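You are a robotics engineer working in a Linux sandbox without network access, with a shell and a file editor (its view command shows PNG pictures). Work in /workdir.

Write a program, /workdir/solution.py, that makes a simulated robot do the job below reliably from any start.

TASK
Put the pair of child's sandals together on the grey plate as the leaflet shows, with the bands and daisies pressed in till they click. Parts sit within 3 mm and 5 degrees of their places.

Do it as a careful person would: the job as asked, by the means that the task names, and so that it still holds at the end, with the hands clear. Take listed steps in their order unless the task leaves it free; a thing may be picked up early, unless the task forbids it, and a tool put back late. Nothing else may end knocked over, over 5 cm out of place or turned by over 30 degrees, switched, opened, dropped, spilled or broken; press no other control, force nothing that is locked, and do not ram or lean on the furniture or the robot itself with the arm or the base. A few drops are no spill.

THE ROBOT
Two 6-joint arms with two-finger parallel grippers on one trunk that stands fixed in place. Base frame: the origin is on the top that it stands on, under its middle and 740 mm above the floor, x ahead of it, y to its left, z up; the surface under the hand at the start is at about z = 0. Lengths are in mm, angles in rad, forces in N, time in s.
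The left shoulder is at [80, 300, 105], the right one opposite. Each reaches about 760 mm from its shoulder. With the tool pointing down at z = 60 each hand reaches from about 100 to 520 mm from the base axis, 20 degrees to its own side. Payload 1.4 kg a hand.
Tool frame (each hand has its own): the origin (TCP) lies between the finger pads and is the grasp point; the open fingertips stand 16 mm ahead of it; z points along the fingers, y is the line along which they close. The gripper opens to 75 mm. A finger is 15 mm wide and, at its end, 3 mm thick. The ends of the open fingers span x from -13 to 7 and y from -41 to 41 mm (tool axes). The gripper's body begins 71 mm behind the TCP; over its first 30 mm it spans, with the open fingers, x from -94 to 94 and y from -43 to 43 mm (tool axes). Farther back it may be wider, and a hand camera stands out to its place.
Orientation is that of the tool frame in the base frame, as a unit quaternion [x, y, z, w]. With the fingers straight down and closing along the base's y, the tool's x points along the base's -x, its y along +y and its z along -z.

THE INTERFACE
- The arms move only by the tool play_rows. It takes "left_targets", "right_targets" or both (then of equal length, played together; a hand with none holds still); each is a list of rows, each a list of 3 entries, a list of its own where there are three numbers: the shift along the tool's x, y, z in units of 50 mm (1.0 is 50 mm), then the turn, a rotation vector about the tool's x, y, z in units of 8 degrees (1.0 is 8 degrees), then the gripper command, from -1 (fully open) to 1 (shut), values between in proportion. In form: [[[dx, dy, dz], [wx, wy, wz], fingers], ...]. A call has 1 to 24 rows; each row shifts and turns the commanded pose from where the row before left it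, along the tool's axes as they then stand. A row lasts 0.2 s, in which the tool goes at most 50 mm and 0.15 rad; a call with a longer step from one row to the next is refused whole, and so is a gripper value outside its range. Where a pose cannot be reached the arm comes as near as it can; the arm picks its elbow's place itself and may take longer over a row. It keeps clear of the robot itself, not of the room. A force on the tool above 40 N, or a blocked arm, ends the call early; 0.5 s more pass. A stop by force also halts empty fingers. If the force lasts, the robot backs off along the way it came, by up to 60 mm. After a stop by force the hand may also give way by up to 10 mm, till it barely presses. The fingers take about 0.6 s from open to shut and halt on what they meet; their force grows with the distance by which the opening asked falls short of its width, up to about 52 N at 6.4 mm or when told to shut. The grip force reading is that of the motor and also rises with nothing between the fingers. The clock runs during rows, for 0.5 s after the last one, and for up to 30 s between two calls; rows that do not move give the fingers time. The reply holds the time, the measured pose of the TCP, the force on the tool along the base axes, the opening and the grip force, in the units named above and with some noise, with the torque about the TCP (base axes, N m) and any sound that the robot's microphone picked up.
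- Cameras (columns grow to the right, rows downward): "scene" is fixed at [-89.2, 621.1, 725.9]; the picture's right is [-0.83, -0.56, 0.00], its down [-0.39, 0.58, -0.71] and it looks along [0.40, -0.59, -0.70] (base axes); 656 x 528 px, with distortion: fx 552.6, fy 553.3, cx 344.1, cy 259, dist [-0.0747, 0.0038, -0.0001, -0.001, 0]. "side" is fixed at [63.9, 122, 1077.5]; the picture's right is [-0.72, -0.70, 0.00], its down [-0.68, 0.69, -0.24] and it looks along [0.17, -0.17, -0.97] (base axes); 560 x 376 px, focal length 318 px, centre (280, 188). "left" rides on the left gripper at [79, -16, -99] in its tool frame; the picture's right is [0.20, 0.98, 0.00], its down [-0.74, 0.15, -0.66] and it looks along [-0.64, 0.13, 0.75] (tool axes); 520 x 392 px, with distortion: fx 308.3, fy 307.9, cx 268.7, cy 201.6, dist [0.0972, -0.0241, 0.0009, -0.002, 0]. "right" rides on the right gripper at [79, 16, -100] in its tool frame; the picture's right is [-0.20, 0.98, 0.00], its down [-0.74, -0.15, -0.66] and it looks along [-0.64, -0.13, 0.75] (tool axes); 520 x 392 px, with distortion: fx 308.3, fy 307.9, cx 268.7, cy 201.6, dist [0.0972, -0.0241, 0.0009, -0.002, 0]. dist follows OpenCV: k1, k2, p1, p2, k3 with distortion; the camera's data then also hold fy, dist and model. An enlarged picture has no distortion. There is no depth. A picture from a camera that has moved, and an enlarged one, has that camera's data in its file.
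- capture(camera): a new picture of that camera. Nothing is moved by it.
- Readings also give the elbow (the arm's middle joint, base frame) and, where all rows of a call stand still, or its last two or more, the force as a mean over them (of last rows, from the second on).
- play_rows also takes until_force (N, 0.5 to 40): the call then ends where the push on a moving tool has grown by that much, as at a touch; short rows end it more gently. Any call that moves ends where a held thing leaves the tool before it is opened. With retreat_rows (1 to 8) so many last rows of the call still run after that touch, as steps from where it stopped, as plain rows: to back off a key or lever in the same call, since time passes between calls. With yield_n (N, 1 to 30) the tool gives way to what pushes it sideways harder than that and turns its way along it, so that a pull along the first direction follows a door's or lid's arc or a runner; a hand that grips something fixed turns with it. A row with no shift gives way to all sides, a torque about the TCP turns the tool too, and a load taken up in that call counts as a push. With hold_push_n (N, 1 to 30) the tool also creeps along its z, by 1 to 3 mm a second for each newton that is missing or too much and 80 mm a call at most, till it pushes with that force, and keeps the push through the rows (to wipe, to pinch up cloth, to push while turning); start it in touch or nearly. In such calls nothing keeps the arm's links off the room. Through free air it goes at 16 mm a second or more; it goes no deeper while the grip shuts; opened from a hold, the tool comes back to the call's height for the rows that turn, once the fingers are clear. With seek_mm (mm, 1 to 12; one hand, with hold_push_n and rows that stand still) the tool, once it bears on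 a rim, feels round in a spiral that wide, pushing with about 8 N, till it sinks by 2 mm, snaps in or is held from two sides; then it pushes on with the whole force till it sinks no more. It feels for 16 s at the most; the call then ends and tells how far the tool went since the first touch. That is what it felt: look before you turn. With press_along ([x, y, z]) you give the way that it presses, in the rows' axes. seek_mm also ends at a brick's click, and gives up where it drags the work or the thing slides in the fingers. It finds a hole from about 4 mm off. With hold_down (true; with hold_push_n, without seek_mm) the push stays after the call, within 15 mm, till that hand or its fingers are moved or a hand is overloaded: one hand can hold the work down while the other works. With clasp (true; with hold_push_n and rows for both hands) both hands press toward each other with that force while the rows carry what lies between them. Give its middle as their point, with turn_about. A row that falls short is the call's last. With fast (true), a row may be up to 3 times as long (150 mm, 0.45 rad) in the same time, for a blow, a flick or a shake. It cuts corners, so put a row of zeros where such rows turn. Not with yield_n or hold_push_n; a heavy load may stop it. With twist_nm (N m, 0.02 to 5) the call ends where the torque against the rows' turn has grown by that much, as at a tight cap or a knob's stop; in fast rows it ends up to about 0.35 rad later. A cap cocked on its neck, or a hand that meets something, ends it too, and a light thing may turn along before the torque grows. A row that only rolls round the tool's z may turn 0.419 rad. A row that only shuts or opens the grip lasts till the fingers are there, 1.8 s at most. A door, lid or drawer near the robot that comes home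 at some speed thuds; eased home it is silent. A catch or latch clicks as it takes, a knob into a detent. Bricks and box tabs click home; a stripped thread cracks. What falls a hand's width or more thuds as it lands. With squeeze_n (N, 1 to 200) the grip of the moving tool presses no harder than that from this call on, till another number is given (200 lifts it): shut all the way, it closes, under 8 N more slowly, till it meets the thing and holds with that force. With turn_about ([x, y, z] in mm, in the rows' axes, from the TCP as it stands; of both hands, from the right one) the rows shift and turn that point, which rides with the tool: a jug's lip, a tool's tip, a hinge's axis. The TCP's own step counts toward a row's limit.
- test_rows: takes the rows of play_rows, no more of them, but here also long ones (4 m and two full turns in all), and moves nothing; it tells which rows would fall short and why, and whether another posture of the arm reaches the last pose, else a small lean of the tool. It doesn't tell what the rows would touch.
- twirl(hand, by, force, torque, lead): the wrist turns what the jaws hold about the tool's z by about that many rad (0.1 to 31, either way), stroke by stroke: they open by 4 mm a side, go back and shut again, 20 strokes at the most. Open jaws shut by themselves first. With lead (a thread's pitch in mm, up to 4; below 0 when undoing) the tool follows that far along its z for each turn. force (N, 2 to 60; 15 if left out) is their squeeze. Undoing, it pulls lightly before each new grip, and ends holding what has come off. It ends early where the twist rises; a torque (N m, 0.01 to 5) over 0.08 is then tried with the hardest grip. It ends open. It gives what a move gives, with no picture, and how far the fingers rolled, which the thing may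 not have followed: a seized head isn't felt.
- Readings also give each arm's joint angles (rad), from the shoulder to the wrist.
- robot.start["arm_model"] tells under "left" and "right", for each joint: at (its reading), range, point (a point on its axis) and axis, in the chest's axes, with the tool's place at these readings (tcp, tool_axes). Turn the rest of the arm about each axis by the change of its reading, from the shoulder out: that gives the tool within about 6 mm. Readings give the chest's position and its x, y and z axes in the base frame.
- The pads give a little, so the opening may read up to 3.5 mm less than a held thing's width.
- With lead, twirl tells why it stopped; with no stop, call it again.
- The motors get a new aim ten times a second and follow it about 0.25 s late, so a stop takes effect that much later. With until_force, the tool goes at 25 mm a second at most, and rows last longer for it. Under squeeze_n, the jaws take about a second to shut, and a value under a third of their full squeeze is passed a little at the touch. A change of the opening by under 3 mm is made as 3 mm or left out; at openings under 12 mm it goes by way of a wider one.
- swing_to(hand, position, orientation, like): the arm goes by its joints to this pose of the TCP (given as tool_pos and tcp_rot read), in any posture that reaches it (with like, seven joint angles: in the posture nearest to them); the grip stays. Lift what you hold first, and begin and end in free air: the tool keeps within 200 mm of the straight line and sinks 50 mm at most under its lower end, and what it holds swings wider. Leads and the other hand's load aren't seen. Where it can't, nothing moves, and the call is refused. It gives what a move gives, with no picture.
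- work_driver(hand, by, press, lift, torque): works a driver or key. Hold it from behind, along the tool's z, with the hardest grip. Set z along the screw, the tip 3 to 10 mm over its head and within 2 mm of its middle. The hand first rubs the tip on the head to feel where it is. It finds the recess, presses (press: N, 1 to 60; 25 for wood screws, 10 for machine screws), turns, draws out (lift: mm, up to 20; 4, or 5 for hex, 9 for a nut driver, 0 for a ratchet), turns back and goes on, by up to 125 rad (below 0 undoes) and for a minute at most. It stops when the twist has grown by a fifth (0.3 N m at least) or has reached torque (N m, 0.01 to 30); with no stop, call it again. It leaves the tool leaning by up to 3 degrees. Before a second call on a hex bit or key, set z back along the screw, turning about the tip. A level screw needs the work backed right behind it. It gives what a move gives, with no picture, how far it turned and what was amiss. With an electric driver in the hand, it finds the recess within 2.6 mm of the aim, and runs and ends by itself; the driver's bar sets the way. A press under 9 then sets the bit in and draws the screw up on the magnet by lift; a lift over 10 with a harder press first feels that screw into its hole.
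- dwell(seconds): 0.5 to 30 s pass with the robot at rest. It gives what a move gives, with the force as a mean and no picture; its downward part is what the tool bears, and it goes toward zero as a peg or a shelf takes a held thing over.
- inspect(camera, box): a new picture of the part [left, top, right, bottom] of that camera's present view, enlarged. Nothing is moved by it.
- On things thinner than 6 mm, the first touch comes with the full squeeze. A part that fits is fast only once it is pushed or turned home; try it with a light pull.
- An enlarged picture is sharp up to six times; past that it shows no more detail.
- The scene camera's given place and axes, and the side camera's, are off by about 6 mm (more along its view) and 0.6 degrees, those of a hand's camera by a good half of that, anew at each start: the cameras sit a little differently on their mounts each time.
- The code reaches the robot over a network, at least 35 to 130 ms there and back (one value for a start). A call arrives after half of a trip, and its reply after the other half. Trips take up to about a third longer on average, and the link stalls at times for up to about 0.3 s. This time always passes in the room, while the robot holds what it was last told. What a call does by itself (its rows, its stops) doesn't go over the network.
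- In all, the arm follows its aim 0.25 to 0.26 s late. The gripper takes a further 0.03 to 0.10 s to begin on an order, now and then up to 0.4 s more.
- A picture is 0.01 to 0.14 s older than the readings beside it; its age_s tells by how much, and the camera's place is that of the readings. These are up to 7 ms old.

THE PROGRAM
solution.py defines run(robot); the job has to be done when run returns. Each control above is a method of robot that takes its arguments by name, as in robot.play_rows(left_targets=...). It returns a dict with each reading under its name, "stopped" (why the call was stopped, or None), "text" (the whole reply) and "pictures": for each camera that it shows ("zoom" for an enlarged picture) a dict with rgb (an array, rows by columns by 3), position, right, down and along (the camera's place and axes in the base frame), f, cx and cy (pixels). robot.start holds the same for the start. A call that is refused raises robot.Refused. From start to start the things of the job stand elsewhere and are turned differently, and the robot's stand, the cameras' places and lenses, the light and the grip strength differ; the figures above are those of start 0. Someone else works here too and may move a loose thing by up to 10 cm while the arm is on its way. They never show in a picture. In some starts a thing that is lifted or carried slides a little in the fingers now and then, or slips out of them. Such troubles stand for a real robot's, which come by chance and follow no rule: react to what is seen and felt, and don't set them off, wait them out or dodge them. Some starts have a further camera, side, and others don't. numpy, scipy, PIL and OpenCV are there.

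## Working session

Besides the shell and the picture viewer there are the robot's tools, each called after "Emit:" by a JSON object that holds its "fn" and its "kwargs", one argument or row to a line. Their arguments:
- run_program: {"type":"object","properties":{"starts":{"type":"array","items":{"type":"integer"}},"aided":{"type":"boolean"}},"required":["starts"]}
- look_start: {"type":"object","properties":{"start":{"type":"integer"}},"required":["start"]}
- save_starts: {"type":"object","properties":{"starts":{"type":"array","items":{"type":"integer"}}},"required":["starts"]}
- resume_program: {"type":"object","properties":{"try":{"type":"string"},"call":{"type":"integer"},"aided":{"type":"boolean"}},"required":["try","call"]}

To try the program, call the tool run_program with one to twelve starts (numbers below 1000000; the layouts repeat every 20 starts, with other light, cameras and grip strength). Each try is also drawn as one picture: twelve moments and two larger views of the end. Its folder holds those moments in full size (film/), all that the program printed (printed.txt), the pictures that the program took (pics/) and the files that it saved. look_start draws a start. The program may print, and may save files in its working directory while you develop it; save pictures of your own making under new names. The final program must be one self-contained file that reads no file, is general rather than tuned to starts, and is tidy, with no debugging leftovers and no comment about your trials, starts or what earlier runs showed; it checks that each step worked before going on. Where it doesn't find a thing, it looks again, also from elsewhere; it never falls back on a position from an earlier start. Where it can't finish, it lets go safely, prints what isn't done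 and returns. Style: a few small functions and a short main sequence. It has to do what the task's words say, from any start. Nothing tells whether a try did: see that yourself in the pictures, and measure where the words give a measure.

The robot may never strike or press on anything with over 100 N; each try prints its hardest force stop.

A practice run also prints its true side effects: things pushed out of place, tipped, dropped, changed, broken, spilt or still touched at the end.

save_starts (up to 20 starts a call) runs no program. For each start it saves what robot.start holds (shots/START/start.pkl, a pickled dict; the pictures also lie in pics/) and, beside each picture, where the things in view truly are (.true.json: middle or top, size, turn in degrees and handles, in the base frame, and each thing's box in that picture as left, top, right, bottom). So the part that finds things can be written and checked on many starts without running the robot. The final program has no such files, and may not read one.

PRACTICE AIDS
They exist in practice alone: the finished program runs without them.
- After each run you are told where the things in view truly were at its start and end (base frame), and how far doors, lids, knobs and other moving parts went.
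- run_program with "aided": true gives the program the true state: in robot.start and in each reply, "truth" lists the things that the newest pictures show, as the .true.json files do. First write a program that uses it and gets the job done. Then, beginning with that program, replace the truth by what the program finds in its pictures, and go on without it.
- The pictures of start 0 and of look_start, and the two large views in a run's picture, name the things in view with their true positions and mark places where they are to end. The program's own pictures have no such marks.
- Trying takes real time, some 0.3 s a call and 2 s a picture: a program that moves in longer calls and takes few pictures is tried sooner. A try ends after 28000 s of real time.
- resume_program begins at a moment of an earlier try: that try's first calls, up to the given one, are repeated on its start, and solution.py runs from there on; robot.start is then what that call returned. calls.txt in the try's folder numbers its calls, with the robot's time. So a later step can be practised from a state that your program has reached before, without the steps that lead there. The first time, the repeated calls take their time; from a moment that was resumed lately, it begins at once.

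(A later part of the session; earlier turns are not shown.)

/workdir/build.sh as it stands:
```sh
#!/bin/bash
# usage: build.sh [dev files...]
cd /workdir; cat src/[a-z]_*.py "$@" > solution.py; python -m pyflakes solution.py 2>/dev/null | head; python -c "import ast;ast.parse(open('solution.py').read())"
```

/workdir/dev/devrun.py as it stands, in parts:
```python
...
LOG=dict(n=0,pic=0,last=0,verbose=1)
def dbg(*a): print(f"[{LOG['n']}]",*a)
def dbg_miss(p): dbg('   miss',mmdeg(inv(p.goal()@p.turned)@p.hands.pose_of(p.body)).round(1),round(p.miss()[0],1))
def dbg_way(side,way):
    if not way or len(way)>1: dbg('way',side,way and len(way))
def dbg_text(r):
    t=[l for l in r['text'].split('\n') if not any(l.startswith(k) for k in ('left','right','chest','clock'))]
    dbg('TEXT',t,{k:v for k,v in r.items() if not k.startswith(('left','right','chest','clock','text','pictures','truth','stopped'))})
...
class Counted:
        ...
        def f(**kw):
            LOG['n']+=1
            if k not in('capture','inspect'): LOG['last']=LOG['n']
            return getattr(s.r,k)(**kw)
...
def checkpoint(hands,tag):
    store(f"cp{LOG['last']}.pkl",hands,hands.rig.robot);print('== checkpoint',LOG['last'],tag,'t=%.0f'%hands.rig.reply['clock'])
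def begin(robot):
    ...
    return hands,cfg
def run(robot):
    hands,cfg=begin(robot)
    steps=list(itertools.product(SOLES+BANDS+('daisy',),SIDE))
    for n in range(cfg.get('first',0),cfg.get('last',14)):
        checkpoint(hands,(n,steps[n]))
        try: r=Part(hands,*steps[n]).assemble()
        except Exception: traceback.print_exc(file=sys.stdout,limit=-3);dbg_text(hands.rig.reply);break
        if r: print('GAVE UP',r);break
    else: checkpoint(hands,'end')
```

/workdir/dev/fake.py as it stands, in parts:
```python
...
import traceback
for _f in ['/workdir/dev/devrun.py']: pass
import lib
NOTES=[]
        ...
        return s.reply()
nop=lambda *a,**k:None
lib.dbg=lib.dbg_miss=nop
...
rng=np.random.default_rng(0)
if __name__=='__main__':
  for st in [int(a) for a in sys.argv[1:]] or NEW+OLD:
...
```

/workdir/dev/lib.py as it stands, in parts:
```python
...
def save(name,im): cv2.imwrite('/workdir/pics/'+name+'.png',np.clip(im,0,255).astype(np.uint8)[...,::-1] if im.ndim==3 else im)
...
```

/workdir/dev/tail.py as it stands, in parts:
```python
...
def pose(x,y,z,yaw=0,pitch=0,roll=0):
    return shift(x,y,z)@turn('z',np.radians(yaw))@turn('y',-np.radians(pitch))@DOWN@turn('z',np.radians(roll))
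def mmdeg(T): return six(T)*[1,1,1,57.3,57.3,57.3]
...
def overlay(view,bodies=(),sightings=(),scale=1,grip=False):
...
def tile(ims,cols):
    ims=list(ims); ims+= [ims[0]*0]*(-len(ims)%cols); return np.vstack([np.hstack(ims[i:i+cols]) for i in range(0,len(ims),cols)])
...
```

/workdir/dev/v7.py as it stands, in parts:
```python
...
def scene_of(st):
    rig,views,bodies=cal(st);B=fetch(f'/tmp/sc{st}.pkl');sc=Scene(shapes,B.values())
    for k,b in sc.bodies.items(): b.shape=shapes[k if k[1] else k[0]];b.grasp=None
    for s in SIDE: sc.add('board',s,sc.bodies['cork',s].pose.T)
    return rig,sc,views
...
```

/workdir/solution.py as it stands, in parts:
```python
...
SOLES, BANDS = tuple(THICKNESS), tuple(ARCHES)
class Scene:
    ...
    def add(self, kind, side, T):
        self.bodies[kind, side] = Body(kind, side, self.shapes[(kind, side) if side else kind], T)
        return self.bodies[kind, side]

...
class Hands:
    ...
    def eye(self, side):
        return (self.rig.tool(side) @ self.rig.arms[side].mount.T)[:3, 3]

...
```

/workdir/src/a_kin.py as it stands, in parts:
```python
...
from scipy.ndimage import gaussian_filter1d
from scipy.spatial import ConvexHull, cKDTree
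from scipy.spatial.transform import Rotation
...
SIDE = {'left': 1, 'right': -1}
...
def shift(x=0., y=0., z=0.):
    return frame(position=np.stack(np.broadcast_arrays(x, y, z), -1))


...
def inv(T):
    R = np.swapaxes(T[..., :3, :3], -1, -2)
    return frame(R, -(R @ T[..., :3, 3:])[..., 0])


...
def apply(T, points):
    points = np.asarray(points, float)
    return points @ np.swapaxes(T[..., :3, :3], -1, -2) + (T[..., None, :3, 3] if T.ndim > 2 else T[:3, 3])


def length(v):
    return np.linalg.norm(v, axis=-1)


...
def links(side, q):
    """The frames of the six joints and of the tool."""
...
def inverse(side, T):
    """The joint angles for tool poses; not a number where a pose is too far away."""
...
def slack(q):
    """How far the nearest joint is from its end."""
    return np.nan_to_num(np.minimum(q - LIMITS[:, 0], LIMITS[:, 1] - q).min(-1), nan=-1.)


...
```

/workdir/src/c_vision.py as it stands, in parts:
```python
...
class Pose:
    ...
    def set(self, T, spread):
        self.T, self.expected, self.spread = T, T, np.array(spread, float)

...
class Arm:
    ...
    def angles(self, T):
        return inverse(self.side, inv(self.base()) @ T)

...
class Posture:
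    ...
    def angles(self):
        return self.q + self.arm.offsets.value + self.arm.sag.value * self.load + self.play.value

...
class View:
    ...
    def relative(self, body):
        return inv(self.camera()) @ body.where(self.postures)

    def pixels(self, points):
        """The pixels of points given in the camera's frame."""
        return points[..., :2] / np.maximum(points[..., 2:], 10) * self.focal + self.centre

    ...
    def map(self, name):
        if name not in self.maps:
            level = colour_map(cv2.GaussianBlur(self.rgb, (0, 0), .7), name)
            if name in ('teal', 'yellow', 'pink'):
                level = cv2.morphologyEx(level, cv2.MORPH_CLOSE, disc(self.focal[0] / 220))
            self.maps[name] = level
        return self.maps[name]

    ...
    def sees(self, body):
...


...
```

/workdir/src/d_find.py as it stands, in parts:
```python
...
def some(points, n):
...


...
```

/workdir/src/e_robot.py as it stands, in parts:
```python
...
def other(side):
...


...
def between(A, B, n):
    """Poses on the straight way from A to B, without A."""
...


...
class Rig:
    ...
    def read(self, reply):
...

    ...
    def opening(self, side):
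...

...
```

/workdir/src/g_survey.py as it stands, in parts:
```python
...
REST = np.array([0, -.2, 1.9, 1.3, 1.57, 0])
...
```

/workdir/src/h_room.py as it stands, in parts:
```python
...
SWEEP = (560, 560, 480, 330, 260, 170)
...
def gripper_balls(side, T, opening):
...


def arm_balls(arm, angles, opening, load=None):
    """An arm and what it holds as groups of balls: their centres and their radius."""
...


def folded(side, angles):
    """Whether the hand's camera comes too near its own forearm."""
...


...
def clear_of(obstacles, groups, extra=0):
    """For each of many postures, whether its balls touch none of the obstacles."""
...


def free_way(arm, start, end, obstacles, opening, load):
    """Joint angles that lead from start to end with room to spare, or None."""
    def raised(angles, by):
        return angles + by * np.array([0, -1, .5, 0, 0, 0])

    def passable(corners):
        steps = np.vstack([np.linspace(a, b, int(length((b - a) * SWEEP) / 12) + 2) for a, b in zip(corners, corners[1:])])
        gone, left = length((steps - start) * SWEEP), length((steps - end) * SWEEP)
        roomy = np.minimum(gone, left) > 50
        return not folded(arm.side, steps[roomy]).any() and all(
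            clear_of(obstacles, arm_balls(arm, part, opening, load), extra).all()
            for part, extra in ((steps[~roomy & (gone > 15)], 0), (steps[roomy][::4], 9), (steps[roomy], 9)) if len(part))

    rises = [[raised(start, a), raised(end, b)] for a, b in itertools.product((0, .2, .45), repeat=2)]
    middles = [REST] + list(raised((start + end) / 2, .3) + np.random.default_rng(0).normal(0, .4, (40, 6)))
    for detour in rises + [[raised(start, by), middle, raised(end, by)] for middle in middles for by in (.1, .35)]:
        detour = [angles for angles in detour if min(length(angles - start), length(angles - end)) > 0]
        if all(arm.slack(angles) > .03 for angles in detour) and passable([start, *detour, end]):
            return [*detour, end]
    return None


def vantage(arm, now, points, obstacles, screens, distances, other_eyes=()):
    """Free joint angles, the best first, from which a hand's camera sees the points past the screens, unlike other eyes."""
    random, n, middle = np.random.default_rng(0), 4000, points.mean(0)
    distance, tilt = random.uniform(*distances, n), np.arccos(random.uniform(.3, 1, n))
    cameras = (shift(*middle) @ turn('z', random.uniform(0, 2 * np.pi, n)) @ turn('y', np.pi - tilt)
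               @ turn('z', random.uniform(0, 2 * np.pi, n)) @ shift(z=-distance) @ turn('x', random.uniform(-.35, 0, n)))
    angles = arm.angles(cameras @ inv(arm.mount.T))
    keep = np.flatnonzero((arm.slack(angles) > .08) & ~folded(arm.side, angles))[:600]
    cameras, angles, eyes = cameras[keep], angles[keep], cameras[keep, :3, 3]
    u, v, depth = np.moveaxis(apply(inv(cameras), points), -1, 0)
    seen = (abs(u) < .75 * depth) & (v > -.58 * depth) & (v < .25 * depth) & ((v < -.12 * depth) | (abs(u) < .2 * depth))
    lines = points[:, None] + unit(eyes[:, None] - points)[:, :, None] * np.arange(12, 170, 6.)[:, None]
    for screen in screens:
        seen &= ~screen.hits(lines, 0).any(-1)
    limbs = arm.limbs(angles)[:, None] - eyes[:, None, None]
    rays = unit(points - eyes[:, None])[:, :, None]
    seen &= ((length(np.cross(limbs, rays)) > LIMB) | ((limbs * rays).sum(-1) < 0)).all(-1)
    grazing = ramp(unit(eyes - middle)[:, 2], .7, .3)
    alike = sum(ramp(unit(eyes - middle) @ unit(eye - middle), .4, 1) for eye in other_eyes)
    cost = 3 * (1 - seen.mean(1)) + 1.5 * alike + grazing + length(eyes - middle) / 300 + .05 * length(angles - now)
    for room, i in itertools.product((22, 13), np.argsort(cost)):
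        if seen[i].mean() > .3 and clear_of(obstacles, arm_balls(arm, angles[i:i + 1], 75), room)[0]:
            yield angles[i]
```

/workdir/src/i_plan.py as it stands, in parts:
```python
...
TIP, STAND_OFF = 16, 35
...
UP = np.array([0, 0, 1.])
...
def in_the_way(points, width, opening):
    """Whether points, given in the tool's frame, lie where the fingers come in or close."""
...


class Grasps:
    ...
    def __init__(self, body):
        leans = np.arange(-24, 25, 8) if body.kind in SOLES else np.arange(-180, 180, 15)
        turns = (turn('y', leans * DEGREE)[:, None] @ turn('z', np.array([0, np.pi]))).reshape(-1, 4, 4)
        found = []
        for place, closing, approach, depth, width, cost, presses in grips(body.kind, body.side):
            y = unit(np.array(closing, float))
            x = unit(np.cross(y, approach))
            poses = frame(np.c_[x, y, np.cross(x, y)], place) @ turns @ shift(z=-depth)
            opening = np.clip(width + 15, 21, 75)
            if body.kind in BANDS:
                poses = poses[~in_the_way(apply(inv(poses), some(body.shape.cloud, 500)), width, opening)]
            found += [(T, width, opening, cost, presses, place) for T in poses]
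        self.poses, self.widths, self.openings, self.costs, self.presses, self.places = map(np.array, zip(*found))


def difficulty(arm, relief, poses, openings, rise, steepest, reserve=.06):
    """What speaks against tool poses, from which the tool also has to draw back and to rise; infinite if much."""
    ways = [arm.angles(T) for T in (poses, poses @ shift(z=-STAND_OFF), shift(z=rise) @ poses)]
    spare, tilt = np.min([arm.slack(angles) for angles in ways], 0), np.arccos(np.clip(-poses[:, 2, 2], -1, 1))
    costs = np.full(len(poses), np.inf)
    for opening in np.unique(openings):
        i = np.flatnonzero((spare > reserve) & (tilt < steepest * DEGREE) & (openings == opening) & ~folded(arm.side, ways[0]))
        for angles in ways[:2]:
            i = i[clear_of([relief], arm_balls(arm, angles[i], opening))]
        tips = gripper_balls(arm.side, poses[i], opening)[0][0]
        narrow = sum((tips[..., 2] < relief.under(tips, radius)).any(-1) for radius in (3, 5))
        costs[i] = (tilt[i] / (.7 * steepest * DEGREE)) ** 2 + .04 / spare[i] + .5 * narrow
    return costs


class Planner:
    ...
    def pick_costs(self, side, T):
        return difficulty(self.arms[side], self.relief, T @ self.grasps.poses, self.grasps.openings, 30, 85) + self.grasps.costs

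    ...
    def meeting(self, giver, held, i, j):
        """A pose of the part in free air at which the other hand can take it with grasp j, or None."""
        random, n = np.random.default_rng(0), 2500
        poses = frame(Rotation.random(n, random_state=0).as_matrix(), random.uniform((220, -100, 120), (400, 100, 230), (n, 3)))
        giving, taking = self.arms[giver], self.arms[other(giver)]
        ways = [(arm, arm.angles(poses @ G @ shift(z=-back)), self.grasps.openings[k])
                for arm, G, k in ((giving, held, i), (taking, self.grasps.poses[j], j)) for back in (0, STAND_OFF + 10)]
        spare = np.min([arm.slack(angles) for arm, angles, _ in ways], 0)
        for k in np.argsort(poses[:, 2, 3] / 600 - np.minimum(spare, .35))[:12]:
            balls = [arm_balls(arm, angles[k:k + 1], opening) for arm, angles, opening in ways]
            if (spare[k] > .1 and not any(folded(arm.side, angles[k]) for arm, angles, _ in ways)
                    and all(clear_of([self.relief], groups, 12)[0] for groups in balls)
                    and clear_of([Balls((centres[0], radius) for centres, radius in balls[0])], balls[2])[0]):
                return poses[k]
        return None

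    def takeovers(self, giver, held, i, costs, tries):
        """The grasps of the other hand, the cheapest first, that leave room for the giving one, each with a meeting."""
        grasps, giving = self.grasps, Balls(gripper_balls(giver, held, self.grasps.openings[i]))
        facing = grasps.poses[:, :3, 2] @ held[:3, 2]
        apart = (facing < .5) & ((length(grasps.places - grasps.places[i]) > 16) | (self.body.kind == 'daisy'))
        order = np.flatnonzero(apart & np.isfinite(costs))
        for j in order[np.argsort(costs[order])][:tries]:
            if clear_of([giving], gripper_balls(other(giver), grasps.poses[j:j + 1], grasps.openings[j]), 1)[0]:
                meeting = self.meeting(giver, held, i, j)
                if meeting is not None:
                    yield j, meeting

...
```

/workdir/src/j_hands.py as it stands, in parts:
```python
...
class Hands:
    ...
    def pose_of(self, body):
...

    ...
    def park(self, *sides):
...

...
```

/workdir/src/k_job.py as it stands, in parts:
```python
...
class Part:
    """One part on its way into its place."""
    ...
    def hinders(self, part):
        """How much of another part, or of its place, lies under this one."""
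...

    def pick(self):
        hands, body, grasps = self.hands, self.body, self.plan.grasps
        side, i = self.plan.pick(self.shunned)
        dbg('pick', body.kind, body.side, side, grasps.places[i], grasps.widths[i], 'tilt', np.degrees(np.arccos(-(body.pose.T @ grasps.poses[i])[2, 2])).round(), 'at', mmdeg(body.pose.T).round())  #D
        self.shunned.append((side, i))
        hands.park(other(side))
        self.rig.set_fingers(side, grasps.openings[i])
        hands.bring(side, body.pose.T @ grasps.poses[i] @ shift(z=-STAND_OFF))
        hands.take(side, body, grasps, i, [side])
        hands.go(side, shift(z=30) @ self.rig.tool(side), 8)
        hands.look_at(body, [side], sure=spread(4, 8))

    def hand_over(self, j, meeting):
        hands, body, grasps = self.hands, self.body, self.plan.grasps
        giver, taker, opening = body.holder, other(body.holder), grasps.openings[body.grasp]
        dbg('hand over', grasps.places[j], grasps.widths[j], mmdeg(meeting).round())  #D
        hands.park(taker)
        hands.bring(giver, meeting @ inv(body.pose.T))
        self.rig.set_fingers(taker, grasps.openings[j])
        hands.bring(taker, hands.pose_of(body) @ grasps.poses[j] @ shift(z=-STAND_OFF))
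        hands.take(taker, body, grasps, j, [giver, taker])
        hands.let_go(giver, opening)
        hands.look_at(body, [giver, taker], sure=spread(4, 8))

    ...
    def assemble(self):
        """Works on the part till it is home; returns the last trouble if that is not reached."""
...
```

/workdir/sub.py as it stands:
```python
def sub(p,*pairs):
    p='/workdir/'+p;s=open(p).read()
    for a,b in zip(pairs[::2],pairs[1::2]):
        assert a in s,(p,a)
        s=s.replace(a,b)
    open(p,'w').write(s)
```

```bash
cd /workdir/dev; python - <<'E'
s=open('fake.py').read()
s=s.replace("nop=lambda","lib.DEAD_BAND=np.zeros(6)\nnop=lambda")
open('fake.py','w').write(s)
E
cat > v10.py <<'E'
from fake import *
import lib
_f=lib.free_way
def fw(arm,start,end,obstacles,opening,load):
    w=_f(arm,start,end,obstacles,opening,load)
    if w is None:
        who=[f.name for f in traceback.extract_stack()][-6:-2]
        def rep(q): return [[next((e for e in range(0,30,3) if not clear_of([o],[g],e)[0]),'-') for g in arm_balls(arm,q[None],opening,load)] for o in obstacles]
        print('  ',NOTES[-3:],who,arm.side,opening.__round__(),'\n     start',start,rep(start),folded(arm.side,start),'\n     end',end,rep(end),folded(arm.side,end),arm.slack(end).round(2))
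    return w
lib.free_way=fw
exec(open('fake.py').read().split("if __name__=='__main__':")[1].replace('\n  ','\n'))
E
(python v10.py 1 2 3 10 > /tmp/f1.txt 2>&1 &  python v10.py 11 17 19 > /tmp/f2.txt 2>&1; wait); cat /tmp/f1.txt /tmp/f2.txt; ls /tmp/cal*.pkl /tmp/sc*.pkl; cat v3.py
```

```text
1 17 445 | trl L0 >1 | trr R0 >2 | col L0 >1 | cor R0 >3 | fol L0 >2 | for R0 >1 | inl Lp13 R42 L75 >15 | inr Rp0 L85 >15 | mil L0 >4 | mir R13 >14 | tol Lp21 R50 L73 >15 | tor R15 >16 | dal L17 >13 | dar R16 >14
   ['>16', '| mil', 'Lp0'] ['advance', 'hand_over', 'bring', 'travel'] left 3 
     start [-0.07  0.74  1.12  1.29  1.57  0.48] [[18, 15, '-', 15], ['-', '-', '-', '-']] False 
     end [0.49 0.65 1.28 1.21 0.78 0.73] [['-', '-', '-', '-'], ['-', '-', '-', '-']] False 0.34
2 18 449 | trl L0 >2 | trr R4 >2 | col L8 >10 | cor R0 >3 | fol L0 >1 | for R0 >1 | inl Lp2 R77 >16 | inr Rp13 L69 >16 | mil Lp0 noway R56 >14 | mir Rp14 L56 >24 | tol L0 >3 | tor R0 >2 | dal L16 >14 | dar R1 >6
   ['>21', '| inr', 'Rp15'] ['advance', 'hand_over', 'bring', 'travel'] left 31 
     start [-0.5  -0.3   1.9   1.4   1.57 -0.  ] [['-', '-', '-'], ['-', '-', '-']] False 
     end [ 0.44  0.41  1.84 -0.07  0.63  0.8 ] [['-', '-', '-'], [0, 12, '-']] False 0.59
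   ['| inr', 'Rp15', 'noway'] ['advance', 'hand_over', 'bring', 'travel'] left 31 
     start [-0.5  -0.27  1.78  1.5   1.57  0.  ] [['-', '-', '-'], ['-', '-', '-']] False 
     end [ 0.44  0.41  1.84 -0.07  0.63  0.8 ] [['-', '-', '-'], [0, 12, '-']] False 0.59
3 16 396 | trl L10 >6 | trr R4 >10 | col L0 >6 | cor R7 >11 | fol L0 >2 | for R7 >6 | inl Lp20 R73 >21 | inr Rp15 noway noway THERE IS NO FREE WAY | mil L0 >2 | mir R29 >27 | tol L42 R86 L85 >17 | tor R15 >14 | dal L1 >1 | dar R15 >12
10 15 403 | trl L4 >0 | trr R15 DOWN L7 >6 | col L0 >2 | cor R0 >4 | fol L0 >1 | for R0 >1 | inl Lp7 R67 >22 | inr Rp29 L61 >28 | mil L15 >16 | mir R17 >18 | tol L22 >27 | tor R15 >14 | dal L16 >16 | dar R7 >49
   ['| inl', 'Lp12', 'R63'] ['set_in', 'hover', 'observe', '<genexpr>'] left 75 
     start [-0.5  -0.3   1.9   1.4   1.57  0.  ] [['-', '-', '-'], ['-', '-', '-']] False 
     end [ 1.53 -0.69  2.21  1.19  2.14  1.18] [['-', '-', '-'], ['-', '-', '-']] False 0.36
   ['noway', '>12', '| mil'] ['advance', 'pick', 'bring', 'travel'] left 21 
     start [-0.3   0.26  2.18  1.44  0.51  0.61] [['-', '-', '-'], ['-', '-', '-']] False 
     end [-0.01  0.49  1.5   0.91  1.67  0.38] [[9, 9, '-'], ['-', '-', '-']] False 0.64
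   ['>12', '| mil', 'noway'] ['advance', 'pick', 'bring', 'travel'] left 21 
     start [-0.3   0.2   2.13  1.55  0.51  0.61] [['-', '-', '-'], ['-', '-', '-']] False 
     end [-0.01  0.49  1.5   0.91  1.67  0.38] [[9, 9, '-'], ['-', '-', '-']] False 0.64
11 20 425 | trl L0 >1 | trr L16 >2 | col L8 >9 | cor R8 >9 | fol L0 >2 | for R0 >1 | inr Rp15 L81 >17 | inl Lp12 R63 noway >12 | mil noway noway THERE IS NO FREE WAY | mir Rp15 L58 >30 | tol L0 >3 | tor Rp7 L41 >13 | dar R1 >1 | dal L14 >31
   ['| trl', 'L0'] ['set_in', 'hover', 'bring', 'travel'] left 56 
     start [-0.06 -0.24  2.29  1.11  1.57  0.04] [['-', 9, '-', 18], ['-', '-', '-', '-']] False 
     end [ 0.55 -0.2   2.28  1.06  1.51  0.81] [['-', '-', '-', 21], ['-', '-', '-', '-']] False 0.56
   ['L0', '>2', '| for'] ['advance', 'pick', 'bring', 'travel'] right 71 
     start [ 0.81  0.1   1.73  0.8   1.01 -1.16] [['-', '-', '-'], ['-', '-', '-']] False 
     end [ 0.18 -0.25  2.27  1.    1.61  0.28] [['-', 3, '-'], ['-', '-', '-']] False 0.48
   ['>2', '| for', 'noway'] ['advance', 'pick', 'bring', 'travel'] right 71 
     start [ 0.81  0.11  1.62  0.9   1.01 -1.16] [['-', '-', '-'], ['-', '-', '-']] False 
     end [ 0.18 -0.25  2.27  1.    1.61  0.28] [['-', 3, '-'], ['-', '-', '-']] False 0.48
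17 18 451 | trl L0 noway >2 | trr L0 >0 | col L0 >2 | cor R8 >8 | fol L0 >2 | for noway noway THERE IS NO FREE WAY | inl Lp19 R38 >36 | inr Rp14 L61 >35 | mil L0 >4 | mir R14 >15 | tor Rp7 L78 >4 | tol Lp20 R51 >35 | dal L1 >4 | dar R41 L41 R80 >14
19 16 409 | trl L0 >6 | trr L7 >10 | col L0 >3 | cor R8 >2 | fol L0 >3 | for R7 >8 | inr Rp12 L53 >18 | inl Lp23 R44 >43 | mil L0 >2 | mir R29 >27 | tor R15 >16 | tol Lp8 R25 >40 | dal L3 >1 | dar L15 >13
/tmp/cal0.pkl
/tmp/cal1.pkl
/tmp/cal10.pkl
/tmp/cal11.pkl
/tmp/cal12.pkl
/tmp/cal13.pkl
/tmp/cal14.pkl
/tmp/cal15.pkl
/tmp/cal16.pkl
/tmp/cal17.pkl
/tmp/cal18.pkl
/tmp/cal19.pkl
/tmp/cal2.pkl
/tmp/cal3.pkl
/tmp/cal4.pkl
/tmp/cal5.pkl
/tmp/cal7.pkl
/tmp/cal8.pkl
/tmp/cal9.pkl
/tmp/sc0.pkl
/tmp/sc1.pkl
/tmp/sc10.pkl
/tmp/sc11.pkl
/tmp/sc12.pkl
/tmp/sc13.pkl
/tmp/sc14.pkl
/tmp/sc15.pkl
/tmp/sc16.pkl
/tmp/sc17.pkl
/tmp/sc18.pkl
/tmp/sc19.pkl
/tmp/sc2.pkl
/tmp/sc3.pkl
/tmp/sc4.pkl
/tmp/sc5.pkl
/tmp/sc7.pkl
/tmp/sc8.pkl
/tmp/sc9.pkl
from v2 import *
FRONT=np.array([(p,(0,1,0),(-1,0,0),(0,0,1),(0,0,0),(0,0,0)) for p in along(np.array([0,-210.,0]),np.array([0,210.,0]),5)])
def cal(st):
    rig,views,bodies=fetch(f'/tmp/cal{st}.pkl',0)
    for b in bodies: b.shape=shapes[(b.kind,b.side) if b.side else b.kind]
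    return rig,views,bodies
if __name__=='__main__':
  for st in [int(a) for a in sys.argv[1:]] or NEW+OLD:
    rig,views,bodies=cal(st);tr=truths(st)
    off=np.r_[[b for b in bodies if b.kind=='plate'][0].pose.T[:2,3]-[x for x in tr if 'plate' in x['name']][0]['centre'][:2],0]
    t=time.time()
    f=[T for s,T in match_outline(views,'pale',FRONT,0,np.arange(-9,10,1.5)) if T[0,3]>430]
    leaf=Body('leaflet',None,shapes['leaflet'],f[0]@shift(z=4.5),spread((50,50,1),(.1,.5,20)))
    S=track([(v,leaf,v.clear()) for v in views if v.sees(leaf)],[leaf.pose],(25,15,10,6,4))
    print(st,'leaflet',mmdeg(leaf.pose.T)[[0,1,2,4,5]],np.round(support(S,leaf),2),round(time.time()-t,1))
    for name,colour,areas in (('instep','teal',(120,3000)),('middle','yellow',(120,3000)),('toe','pink',(120,3000)),('daisy','eye',(15,110)),('daisy','pale',(100,800))):
        t=time.time();P=list(colour_places(views,colour,areas,[leaf]))
        C=np.array([x['centre'] for x in tr if name in x['name']])+off
        d=length(np.array(P)[:,None]-C) if P else np.zeros((1,2))+99
        print('   ',colour,len(P),d.argmin(0),d.min(0).round(0),end='')
    print()
```

```bash
cd /workdir; python - <<'E'
from sub import sub
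s=open('src/h_room.py').read()
a=s.index('def free_way');b=s.index('def vantage')
s=s[:a]+'''def free_way(arm, start, end, obstacles, opening, load):
    """Joint angles that lead from start to end, with the more room to spare the farther they are from both; or None."""
    def free(steps):
        away = np.minimum(length((steps - start) * SWEEP), length((steps - end) * SWEEP))
        clear = (away < 50) | ~folded(arm.side, steps) & (arm.slack(steps) > .03)
        for beyond, extra in ((110, 9), (60, 4), (15, 0)):
            i = np.flatnonzero(clear & (away > beyond))
            clear[i], away[i] = clear_of(obstacles, arm_balls(arm, steps[i], opening, load), extra), 0
        return clear

    random, ends = np.random.default_rng(0), np.array([start, end])
    raised = np.vstack([ends + by * np.array([0, -1, .5, 0, 0, 0]) for by in (.1, .2, .45)])
    stops = np.vstack([raised, inverse(arm.side, links(arm.side, ends)[-1] @ shift(z=-30)), REST,
                       np.tile(raised, (4, 1)) + random.normal(0, .15, (24, 6)), raised.mean(0) + random.normal(0, .4, (40, 6))])
    stops = stops[arm.slack(stops) > .03]
    stops, checked = np.vstack([ends, stops[free(stops)]]), set()
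    costs = length((stops[:, None] - stops) * SWEEP) + 60
    for _ in range(250):
        way, towards = [0], dijkstra(costs, indices=1, return_predecessors=True)[1]
        while way[-1] > 1 or len(way) == 1:
            way.append(towards[way[-1]])
        if way[-1] < 0:
            return None
        for a, b in zip(way, way[1:]):
            steps = np.linspace(stops[a], stops[b], int(costs[a, b] / 12))
            if (a, b) not in checked and not (free(steps[::4]).all() and free(steps).all()):
                costs[a, b] = costs[b, a] = np.inf
                break
            checked.add((a, b))
        else:
            return list(stops[way[1:]])
    return None


'''+s[b:]
open('src/h_room.py','w').write(s)
sub('src/a_kin.py',"from scipy.spatial import C","from scipy.sparse.csgraph import dijkstra\nfrom scipy.spatial import C")
sub('src/i_plan.py',"""            if body.kind in BANDS:
                poses = poses[~in_the_way(apply(inv(poses), some(body.shape.cloud, 500)), width, opening)]
            found += [(T, width, opening, cost, presses, place) for T in poses]
        self.poses, self.widths, self.openings, self.costs, self.presses, self.places = map(np.array, zip(*found))
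""","""            for T, points in zip(poses, apply(inv(poses), some(body.shape.cloud, 500))):
                if body.kind not in BANDS or not in_the_way(points, width, opening):
                    stand_off = max(STAND_OFF, TIP + 12 - points[abs(points[:, 0] + 5) < 22, 2].min())
                    found.append((T, T @ shift(z=-stand_off), width, opening, cost, presses, place))
        self.poses, self.before, self.widths, self.openings, self.costs, self.presses, self.places = map(np.array, zip(*found))
""",
"def difficulty(arm, relief, poses, openings, rise, steepest, reserve=.06):",
"def difficulty(arm, relief, poses, openings, rise, steepest, reserve=.06, before=None):",
"(poses, poses @ shift(z=-STAND_OFF), shift(z=rise) @ poses)]","(poses, poses @ shift(z=-STAND_OFF) if before is None else before, shift(z=rise) @ poses)]",
"""        return difficulty(self.arms[side], self.relief, T @ self.grasps.poses, self.grasps.openings, 30, 85) + self.grasps.costs""",
"""        grasps = self.grasps
        return difficulty(self.arms[side], self.relief, T @ grasps.poses, grasps.openings, 30, 85, before=T @ grasps.before) + grasps.costs""",
"""        ways = [(arm, arm.angles(poses @ G @ shift(z=-back)), self.grasps.openings[k])
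                for arm, G, k in ((giving, held, i), (taking, self.grasps.poses[j], j)) for back in (0, STAND_OFF + 10)]
""","""        ways = [(arm, arm.angles(poses @ G), self.grasps.openings[k]) for arm, G, k in (
            (giving, held, i), (giving, held @ shift(z=-STAND_OFF), i), (taking, self.grasps.poses[j], j), (taking, self.grasps.before[j], j))]
""",
"""            if clear_of([giving], gripper_balls(other(giver), grasps.poses[j:j + 1], grasps.openings[j]), 1)[0]:""",
"""            if clear_of([giving], gripper_balls(other(giver), between(grasps.before[j], grasps.poses[j], 4), grasps.openings[j]), 1).all():""")
sub('src/k_job.py',"body.pose.T @ grasps.poses[i] @ shift(z=-STAND_OFF)","body.pose.T @ grasps.before[i]","hands.pose_of(body) @ grasps.poses[j] @ shift(z=-STAND_OFF)","hands.pose_of(body) @ grasps.before[j]")
E
cd dev; (python v10.py 0 1 2 3 4 5 7 8 9 10 > /tmp/f1.txt 2>&1 &  python v10.py 11 12 13 14 15 16 17 18 19 > /tmp/f2.txt 2>&1; wait); cat /tmp/f1.txt /tmp/f2.txt
```

```text
0 27 440 | trl L2 >1 | trr R0 >2 | col L0 >1 | cor R0 >3 | fol L0 >2 | for R0 >1 | inl Lp14 R86 >17 | inr Rp3 L79 >42 | mil L15 >15 | mir R0 >4 | tol Lp29 R64 >14 | tor Rp10 L78 >39 | dal L16 >16 | dar R2 >2
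1 27 402 | trl L0 >0 | trr R0 >2 | col L0 >2 | cor R0 >2 | fol L0 >3 | for R0 >1 | inl Lp13 R72 >35 | inr Rp0 L85 >15 | mil L0 >1 | mir R13 >11 | tol Lp21 R75 >35 | tor R15 >12 | dal L17 >11 | dar R16 >14
2 25 458 | trl L0 >1 | trr R4 >6 | col L8 >6 | cor R0 >3 | fol L0 >6 | for R0 >3 | inl Lp2 R77 >13 | inr Rp13 L69 >12 | mil Lp0 R56 >16 | mir Rp14 L56 >28 | tol L0 >2 | tor R0 >7 | dal L16 >14 | dar R1 >1
3 24 422 | trl L10 >10 | trr R4 >8 | col L0 >0 | cor R7 >6 | fol L0 >2 | for R7 >8 | inl Lp20 R91 >23 | inr Rp15 L53 >22 | mil L0 >3 | mir R29 >28 | tol L42 R86 L84 >12 | tor R15 >14 | dal L1 >2 | dar R15 >19
4 24 405 | trl R6 >4 | trr R9 >11 | col L0 >2 | cor R0 >1 | fol L0 >0 | for R0 >3 | inl Lp14 R70 >9 | inr R0 >7 | mil L14 >13 | mir R0 >1 | tol L15 >15 | tor Rp7 L70 >16 | dal L2 >2 | dar R1 >0
5 25 424 | trl L7 >3 | trr R6 >0 | col L0 >2 | cor R0 >1 | fol L8 >6 | for R0 >0 | inl Lp13 R65 >7 | inr Rp18 L77 >23 | mil L14 >13 | mir R0 >1 | tol Lp30 R56 >4 | tor Rp40 L52 >25 | dal R2 >1 | dar R1 1cam >3 1cam
   ['| inl', 'Lp29', 'R52'] ['set_in', 'hover', 'observe', '<genexpr>'] left 75 
     start [-0.5  -0.3   1.9   1.4   1.57  0.  ] [['-', '-', '-'], ['-', '-', '-']] False 
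     end [ 1.34 -0.69  2.28  1.1   2.13  1.23] [['-', '-', '-'], ['-', 24, '-']] False 0.49
7 29 448 | trl L0 >1 | trr L7 >1 | col L0 >4 | cor R0 >2 | fol L0 >1 | for R0 >3 | inl Lp29 R52 noway >25 | inr Rp79 L65 R89 >17 | mil Lp5 R44 >27 | mir R29 >32 | tol Lp22 R86 >41 | tor R14 >14 | dal L1 >3 | dar R16 >16
8 24 431 | trl L0 >3 | trr R0 >4 | col L0 >2 | cor R0 >0 | fol L0 >4 | for R0 >2 | inl Lp14 R58 >16 | inr Rp32 L67 >35 | mil Lp14 R56 >16 | mir R14 >17 | tol Lp21 R74 >37 | tor R15 >13 | dal L3 >1 | dar R2 >2
9 24 440 | trl L0 >1 | trr L0 >3 | col L0 >2 | cor R0 >3 | fol L0 >1 | for R0 >0 | inr R15 >12 | inl Lp15 R68 >22 | mil Lp2 R75 >16 | mir R1 >3 | tol Lp22 R82 >40 | tor R15 >16 | dar R1 >2 | dal L30 R54 >14
10 21 403 | trl L4 >3 | trr R15 DOWN L7 >7 | col L0 >6 | cor R0 >1 | fol L0 >2 | for R0 >2 | inl Lp7 R69 >35 | inr Rp29 L61 >30 | mil L15 >15 | mir R17 >17 | tol L22 >28 | tor R15 >18 | dal L16 >15 | dar R7 >43
11 26 465 | trl L0 >1 | trr L16 >2 | col L8 >9 | cor R8 >9 | fol L0 >2 | for R0 >1 | inr Rp15 L81 >17 | inl Lp12 R50 >12 | mil Lp15 R28 >15 | mir Rp15 L58 >29 | tol L0 >2 | tor Rp7 L41 >16 | dar R1 >2 | dal L14 >29
12 26 393 | trl R4 >2 | trr R0 >2 | col L0 >2 | cor R0 >3 | fol L0 >1 | for R0 >1 | inl Lp23 R68 >7 | inr Rp20 L61 >22 | mil L14 >11 | mir R0 >0 | tol L14 >11 | tor R0 >4 | dal L16 >11 | dar R1 >2
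13 24 390 | trl L0 >1 | trr R0 >6 | col L8 >6 | cor R0 >3 | fol L0 >6 | for R8 >4 | inl L1 >2 | inr Rp14 L52 >3 | mil L0 >2 | mir R0 >3 | tol NO GRASP REACHES IT | tor Rp21 Lp86 R74 >3 | dal L2 >2 | dar R1 >7
14 22 400 | trl L6 >1 | trr L11 >1 | col L8 >10 | cor R8 >7 | fol L0 >0 | for R8 >10 | inl L0 >2 | inr R45 >4 | mir R0 >1 | mil Lp14 R74 >12 | tol Lp30 R83 >13 | tor R0 >2 | dal L16 >16 | dar R1 >1
15 26 430 | trl L0 >2 | trr L7 >7 | col L0 >2 | cor R7 >12 | fol L0 >4 | for R7 >5 | inr Rp14 L15 >36 | inl Lp21 R79 L73 R92 >29 | mil L3 >10 | mir R30 >28 | tol L1 >1 | tor Rp22 L45 >27 | dal L5 1cam >46 1cam | dar R31 >32
16 28 515 | trl L0 >0 | trr L14 >3 | col L0 >1 | cor R0 >2 | fol L0 >1 | for R0 >1 | inr Rp17 L77 >5 | inl Lp14 R54 >19 | mil Lp0 R77 >28 | mir R15 >15 | tor Rp41 Lp80 R75 >15 | tol Lp20 R50 L86 >3 | dal L3 >1 | dar R16 >13
17 23 440 | trl L0 >4 | trr L0 >2 | col L0 >1 | cor R8 >7 | fol L0 >0 | for R7 >9 | inl Lp19 R38 >36 | inr Rp14 L64 >8 | mil L0 >0 | mir R14 >17 | tor Rp7 L78 >2 | tol Lp20 R51 >36 | dal L1 >2 | dar R41 >16
18 22 402 | trl L0 >4 | trr R0 >2 | col L0 >0 | cor R0 >4 | fol L0 >2 | for R0 >2 | inl L15 >16 | inr Rp20 L53 >20 | mir R0 >1 | mil Lp5 R51 >17 | tor R0 >1 | tol Rp21 L47 >37 | dal L13 >13 | dar R3 >2
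19 24 465 | trl L0 >1 | trr L7 >7 | col L0 >2 | cor R8 >7 | fol L0 >1 | for R7 >8 | inr Rp12 L30 >11 | inl Lp23 R48 >37 | mil L0 >1 | mir R29 >27 | tor R15 L76 R97 >16 | tol Lp8 R25 >36 | dal L3 >0 | dar L15 >11
```

```bash
cd /workdir; cat > src/l_main.py <<'E'


def in_order(hands):
    """The parts in the leaflet's order; of a pair, first the one that lies in the other's way."""
    for kind in ORDER:
        first, second = [Part(hands, kind, side) for side in SIDE]
        yield from (first, second) if first.hinders(second) >= second.hinders(first) else (second, first)
E
python - <<'E'
s=open('dev/devrun.py').read()
a=s.index('def run(robot)')
s=s[:a]+'''def run(robot):
    hands,cfg=begin(robot)
    for n,p in enumerate(in_order(hands)):
        if p.body.pose is p.plate.pose: continue
        if n>=cfg.get('last',14): break
        checkpoint(hands,(n,p.body.kind,p.body.side))
        try: r=p.assemble()
        except Exception: traceback.print_exc(file=sys.stdout,limit=-3);dbg_text(hands.rig.reply);return
        if r: print('GAVE UP',r);return
    checkpoint(hands,'end');hands.park(*SIDE)
    print('clicks',hands.rig.clicks,'troubles',LOG.get('troubles',0))
'''
s=s.replace("def dbg(*a): print(f\"[{LOG['n']}]\",*a)","def dbg(*a):\n    print(f\"[{LOG['n']}]\",*a)\n    if a[0]=='TROUBLE': LOG['troubles']=LOG.get('troubles',0)+1")
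open('dev/devrun.py','w').write(s)
E
echo '{}' > dev/cfg.json; ./build.sh dev/tail.py dev/devrun.py; cd dev; cat > v11.py <<'E'
from fake import *
rig,sc,views=scene_of(13)
for b in sc.bodies.values(): b.local=np.eye(4)
b=sc.bodies['toe','left'];print(mmdeg(b.pose.T),mmdeg(sc.bodies['board','left'].pose.T),mmdeg(inv(sc.bodies['board','left'].pose.T)@b.pose.T))
vs=sorted([v for v in views if v.sees(b)],key=lambda v:length(v.relative(b)[:3,3]))[:4]
ims=[]
for v in vs:
    im=overlay(v,[b,sc.bodies['board','left']],scale=3);u,w=(v.pixels(apply(v.relative(b),b.shape.centre))*3).astype(int)
    ims.append(np.pad(im,((250,250),(250,250),(0,0)))[w:w+500,u:u+500])
save('m',tile(ims,2))
E
python v11.py
```

```text
[459.45 310.71  12.06   1.8  -23.91  -7.25] [255.67 305.55  16.03  -0.     0.04   0.27] [203.81   4.21  -3.81   1.75 -23.96  -7.51]Traceback (most recent call last):
  File "/workdir/dev/v11.py", line 10, in <module>
    save('m',tile(ims,2))
             ~~~~^^^^^^^
  File "/workdir/dev/tail.py", line 22, in tile
    ims=list(ims); ims+= [ims[0]*0]*(-len(ims)%cols); return np.vstack([np.hstack(ims[i:i+cols]) for i in range(0,len(ims),cols)])
                                                                        ~~~~~~~~~^^^^^^^^^^^^^^^
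    return _nx.concatenate(arrs, 1, dtype=dtype, casting=casting)
           ~~~~~~~~~~~~~~~^^^^^^^^^^^^^^^^^^^^^^^^^^^^^^^^^^^^^^^
ValueError: all the input array dimensions except for the concatenation axis must match exactly, but along dimension 0, the array at index 0 has size 0 and the array at index 1 has size 500
```

View /workdir/pics/m.png

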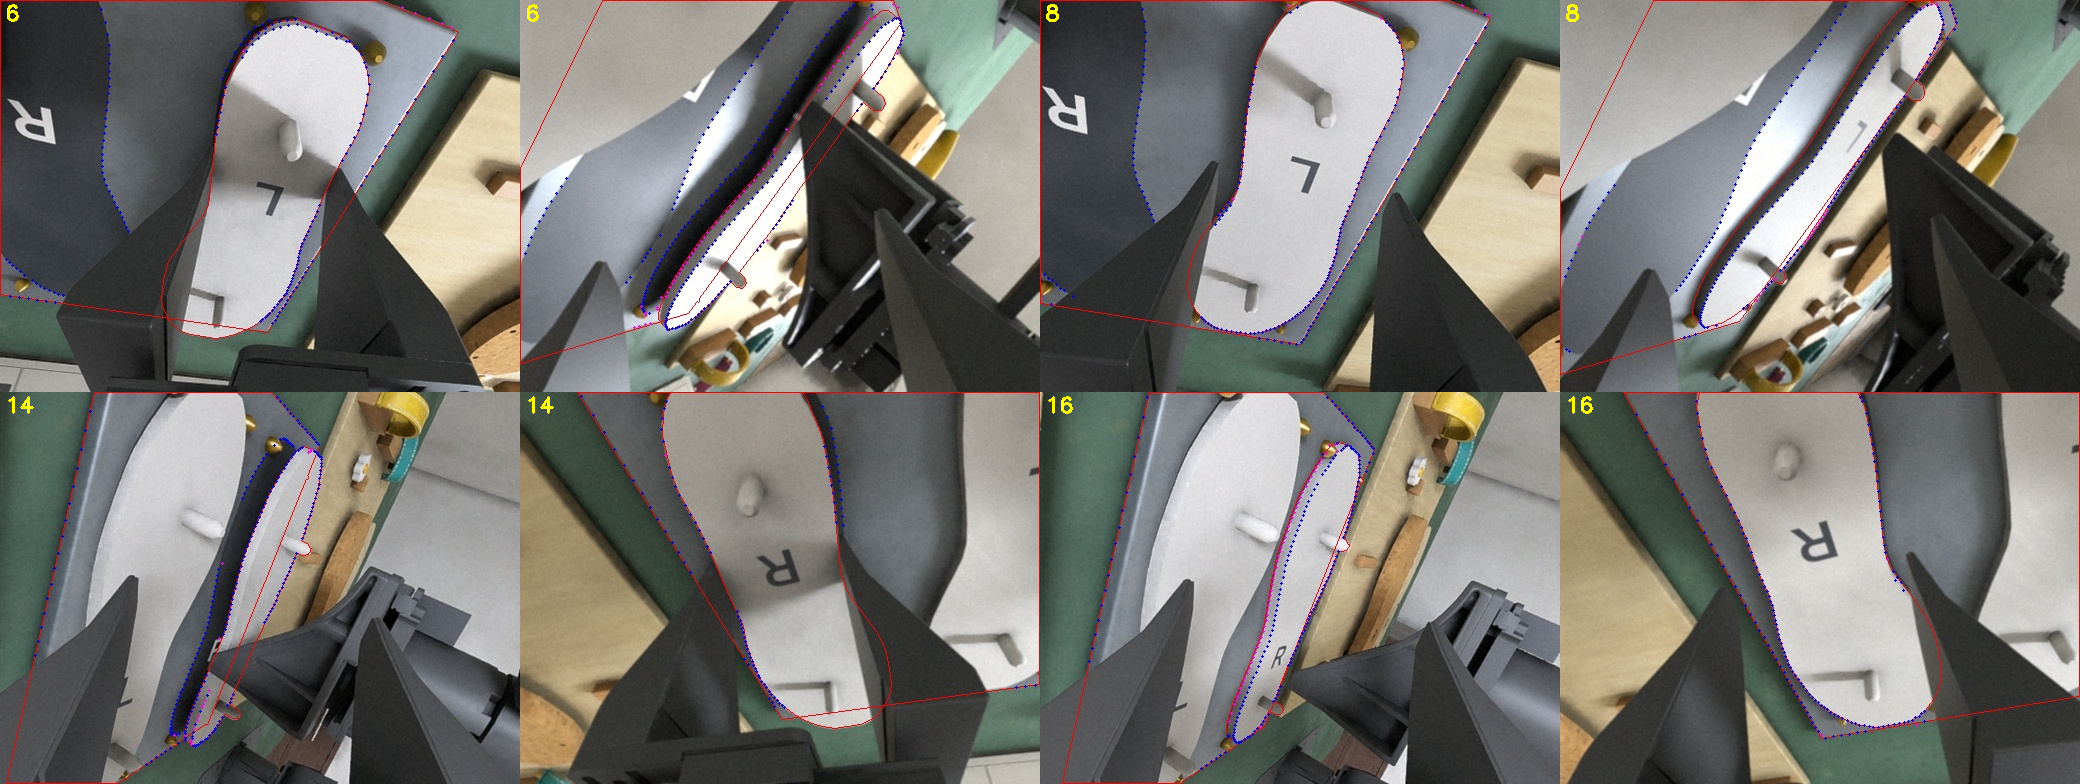

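Emit:
{"fn": "run_program", "kwargs": {
  "starts": [0]
}}

```text
start 0: the program ran to its end; ended at 763 s after 618 calls; force stops 0; side effects: sandal cork r is still touched; picture: runs/025_start0/film.png
truly, at the start (base frame, mm): sandal assembly plate middle [310.0, -40.0, 8.0], turned -90.0 degrees; left sandal tread middle [277.0, 95.0, 25.0], turned 23.0 degrees; left cork platform middle [301.0, 240.0, 23.0], turned 5.0 degrees; left footbed middle [293.0, 340.0, 19.0], turned 5.0 degrees; right sandal tread middle [285.0, -170.0, 29.0], turned 142.0 degrees; right cork platform middle [303.0, -322.0, 23.0], turned 0.0 degrees; right footbed middle [303.0, -422.0, 19.0], turned 0.0 degrees; instep band middle [553.0, 379.0, 8.0], turned -93.0 degrees; middle band middle [487.0, 151.0, 32.0], turned 5.0 degrees; left toe band middle [585.0, 272.0, 8.0], turned 119.0 degrees; daisy stud middle [434.0, 274.0, 15.0], turned -36.0 degrees; instep band middle [485.0, -379.0, 19.0], turned -74.0 degrees; middle band middle [481.0, -218.0, 32.0], turned 0.0 degrees; right toe band middle [563.0, -312.0, 8.0], turned 92.0 degrees; daisy stud middle [439.0, -245.0, 15.0], turned -131.0 degrees; right sandal parts board middle [345.0, -323.0, 11.0], turned -90.0 degrees
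truly, at the end (base frame, mm): sandal assembly plate middle [310.0, -40.0, 8.0], turned -90.0 degrees; left sandal tread middle [311.0, 3.0, 25.0], turned -3.0 degrees; left cork platform middle [311.0, 3.0, 25.0], turned -3.0 degrees; left footbed middle [293.0, 340.0, 19.0], turned 5.0 degrees; right sandal tread middle [310.0, -90.0, 21.0], turned 0.0 degrees; right cork platform middle [310.0, -85.0, 70.0], turned 2.0 degrees; right footbed middle [303.0, -423.0, 19.0], turned 0.0 degrees; instep band middle [553.0, 379.0, 8.0], turned -93.0 degrees; middle band middle [487.0, 151.0, 32.0], turned 5.0 degrees; left toe band middle [585.0, 272.0, 8.0], turned 119.0 degrees; daisy stud middle [434.0, 274.0, 15.0], turned -36.0 degrees; instep band middle [485.0, -379.0, 19.0], turned -74.0 degrees; middle band middle [481.0, -218.0, 32.0], turned 0.0 degrees; right toe band middle [563.0, -312.0, 8.0], turned 92.0 degrees; daisy stud middle [439.0, -245.0, 15.0], turned -132.0 degrees; left sandal parts board middle [343.0, 244.0, 11.0], turned -85.0 degrees
.3, -0.0, -0.1, -0.0] | tread 0.59/52 
[564]    miss [ 1.2  1.1 22.1  0.1 -0.1 -0.4] 2.2
[568]  refine 111 cork 0.55/96 [-0.1, 0.1, -0.1, 0.0, -0.1, 0.1] | plate 0.20/6 [-0.4, -0.1, 0.0, 0.0, -0.0, 0.4] | tread 0.58/52 
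[568]    miss [-0.3 -0.1 21.7  0.1 -0.2 -0.7] 1.4
[572]  refine 112 cork 0.73/128 [-0.3, 0.1, 0.1, -0.0, 0.0, 0.1] | plate 0.23/7 [-0.3, -0.1, -0.2, 0.0, -0.0, -0.1] | tread 0.55/50 
[572]    miss [ 0.1  0.3 22.5 -0.  -0.2  0. ] 0.3
[573] in stopped in row 9  None
[573]    miss [ 0.7  0.1 11.4  0.2  0.1  0.2] 0.9
[576]  refine 113 cork 0.45/80 [-0.2, 0.2, -0.3, -0.3, 0.7, -0.0] | plate 0.54/40 [-1.1, -4.9, -0.4, 0.1, -0.3, 0.2] | tread 0.07/6 
[576]    miss [ 1.5  5.9 12.1 -0.1  1.   0.1] 6.3
[580]  refine 114 cork 0.45/80 [0.1, 0.2, -0.1, 0.1, 0.0, 0.2] | plate 0.66/25 [0.8, -0.5, 0.3, -0.0, -0.0, -0.1] | tread 0.28/27 
[580]    miss [ 1.4  6.3 31.6  0.2  1.1  0.3] 7.1
[584]  refine 115 cork 0.45/80 [-0.5, 0.4, -0.1, 0.1, 0.1, 0.1] | plate 0.61/22 [0.3, -0.1, 0.4, -0.0, -0.2, -0.0] | tread 0.26/24 
[584]  refine 116 cork 0.45/80 [0.1, -0.1, -0.0, 0.1, -0.0, 0.0] | plate 0.63/22 [-0.2, 0.2, 0.2, 0.1, -0.1, 0.1] | tread 0.24/22 
[584]    miss [-0.3  0.8 28.2 -0.   0.5  0.1] 0.9
[588]  refine 117 cork 0.45/80 [0.1, 0.3, 0.1, 0.0, -0.1, -0.2] | plate 0.73/24 [-0.4, 0.4, -0.2, 0.0, -0.0, 0.1] | tread 0.28/25 
[588]    miss [ 0.9  0.4 22.7  0.2 -0.3 -0.2] 1.1
[589] in stopped in row 8  None
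[589]    miss [ 0.1 -0.4 11.9  0.1 -0.2  0.2] 0.9
[592]  refine 118 cork 0.55/96 [-0.0, 0.4, -1.2, 0.0, 1.6, -0.1] | plate 0.76/31 [-0.0, 0.1, 0.0, -0.2, 0.0, 0.1] | tread 0.23/19 
[592]    miss [ 0.4 -0.5 11.   0.3  1.3  0.1] 1.1
[593] put down [ 286. -224.   13.   -0.    0.   96.]
[596] way right 2
[599] pick cork right right [-46.  -2.   3.] 55.7 tilt 1.0 at [ 287. -226.    9.   -0.    0.   96.]
[603]  refine 119 cork 1.00/96 [0.2, -0.3, -0.5, 0.4, -0.1, 0.0]
[606]  refine 120 cork 1.00/96 [-0.5, -0.5, -0.6, 0.0, 0.2, -0.2]
[607] closed in [-0.94  0.71 -0.14  0.24  0.09  0.09] None
[609] grip right width 56.8 for 55.7 force 13.3
[612]  refine 121 cork 1.00/48 [-0.5, -0.3, -0.1, -0.4, -0.8, -0.4]
[613] way right 2
[618]  refine 122 cork 0.20/32 [-0.1, 0.2, -0.0, 0.0, 0.1, -0.0] | plate 0.47/14 [-0.2, -1.3, -0.7, -0.0, 0.0, -0.3] | tread 0.35/56 
[618]  refine 123 cork 0.20/32 [-0.1, 0.3, 0.0, 0.1, 0.0, 0.0] | plate 0.64/29 [-0.7, 0.6, -0.4, 0.0, -0.1, 0.3] | tread 0.42/67 
[618] TROUBLE it is not where it should be None
GAVE UP it is not where it should be
```

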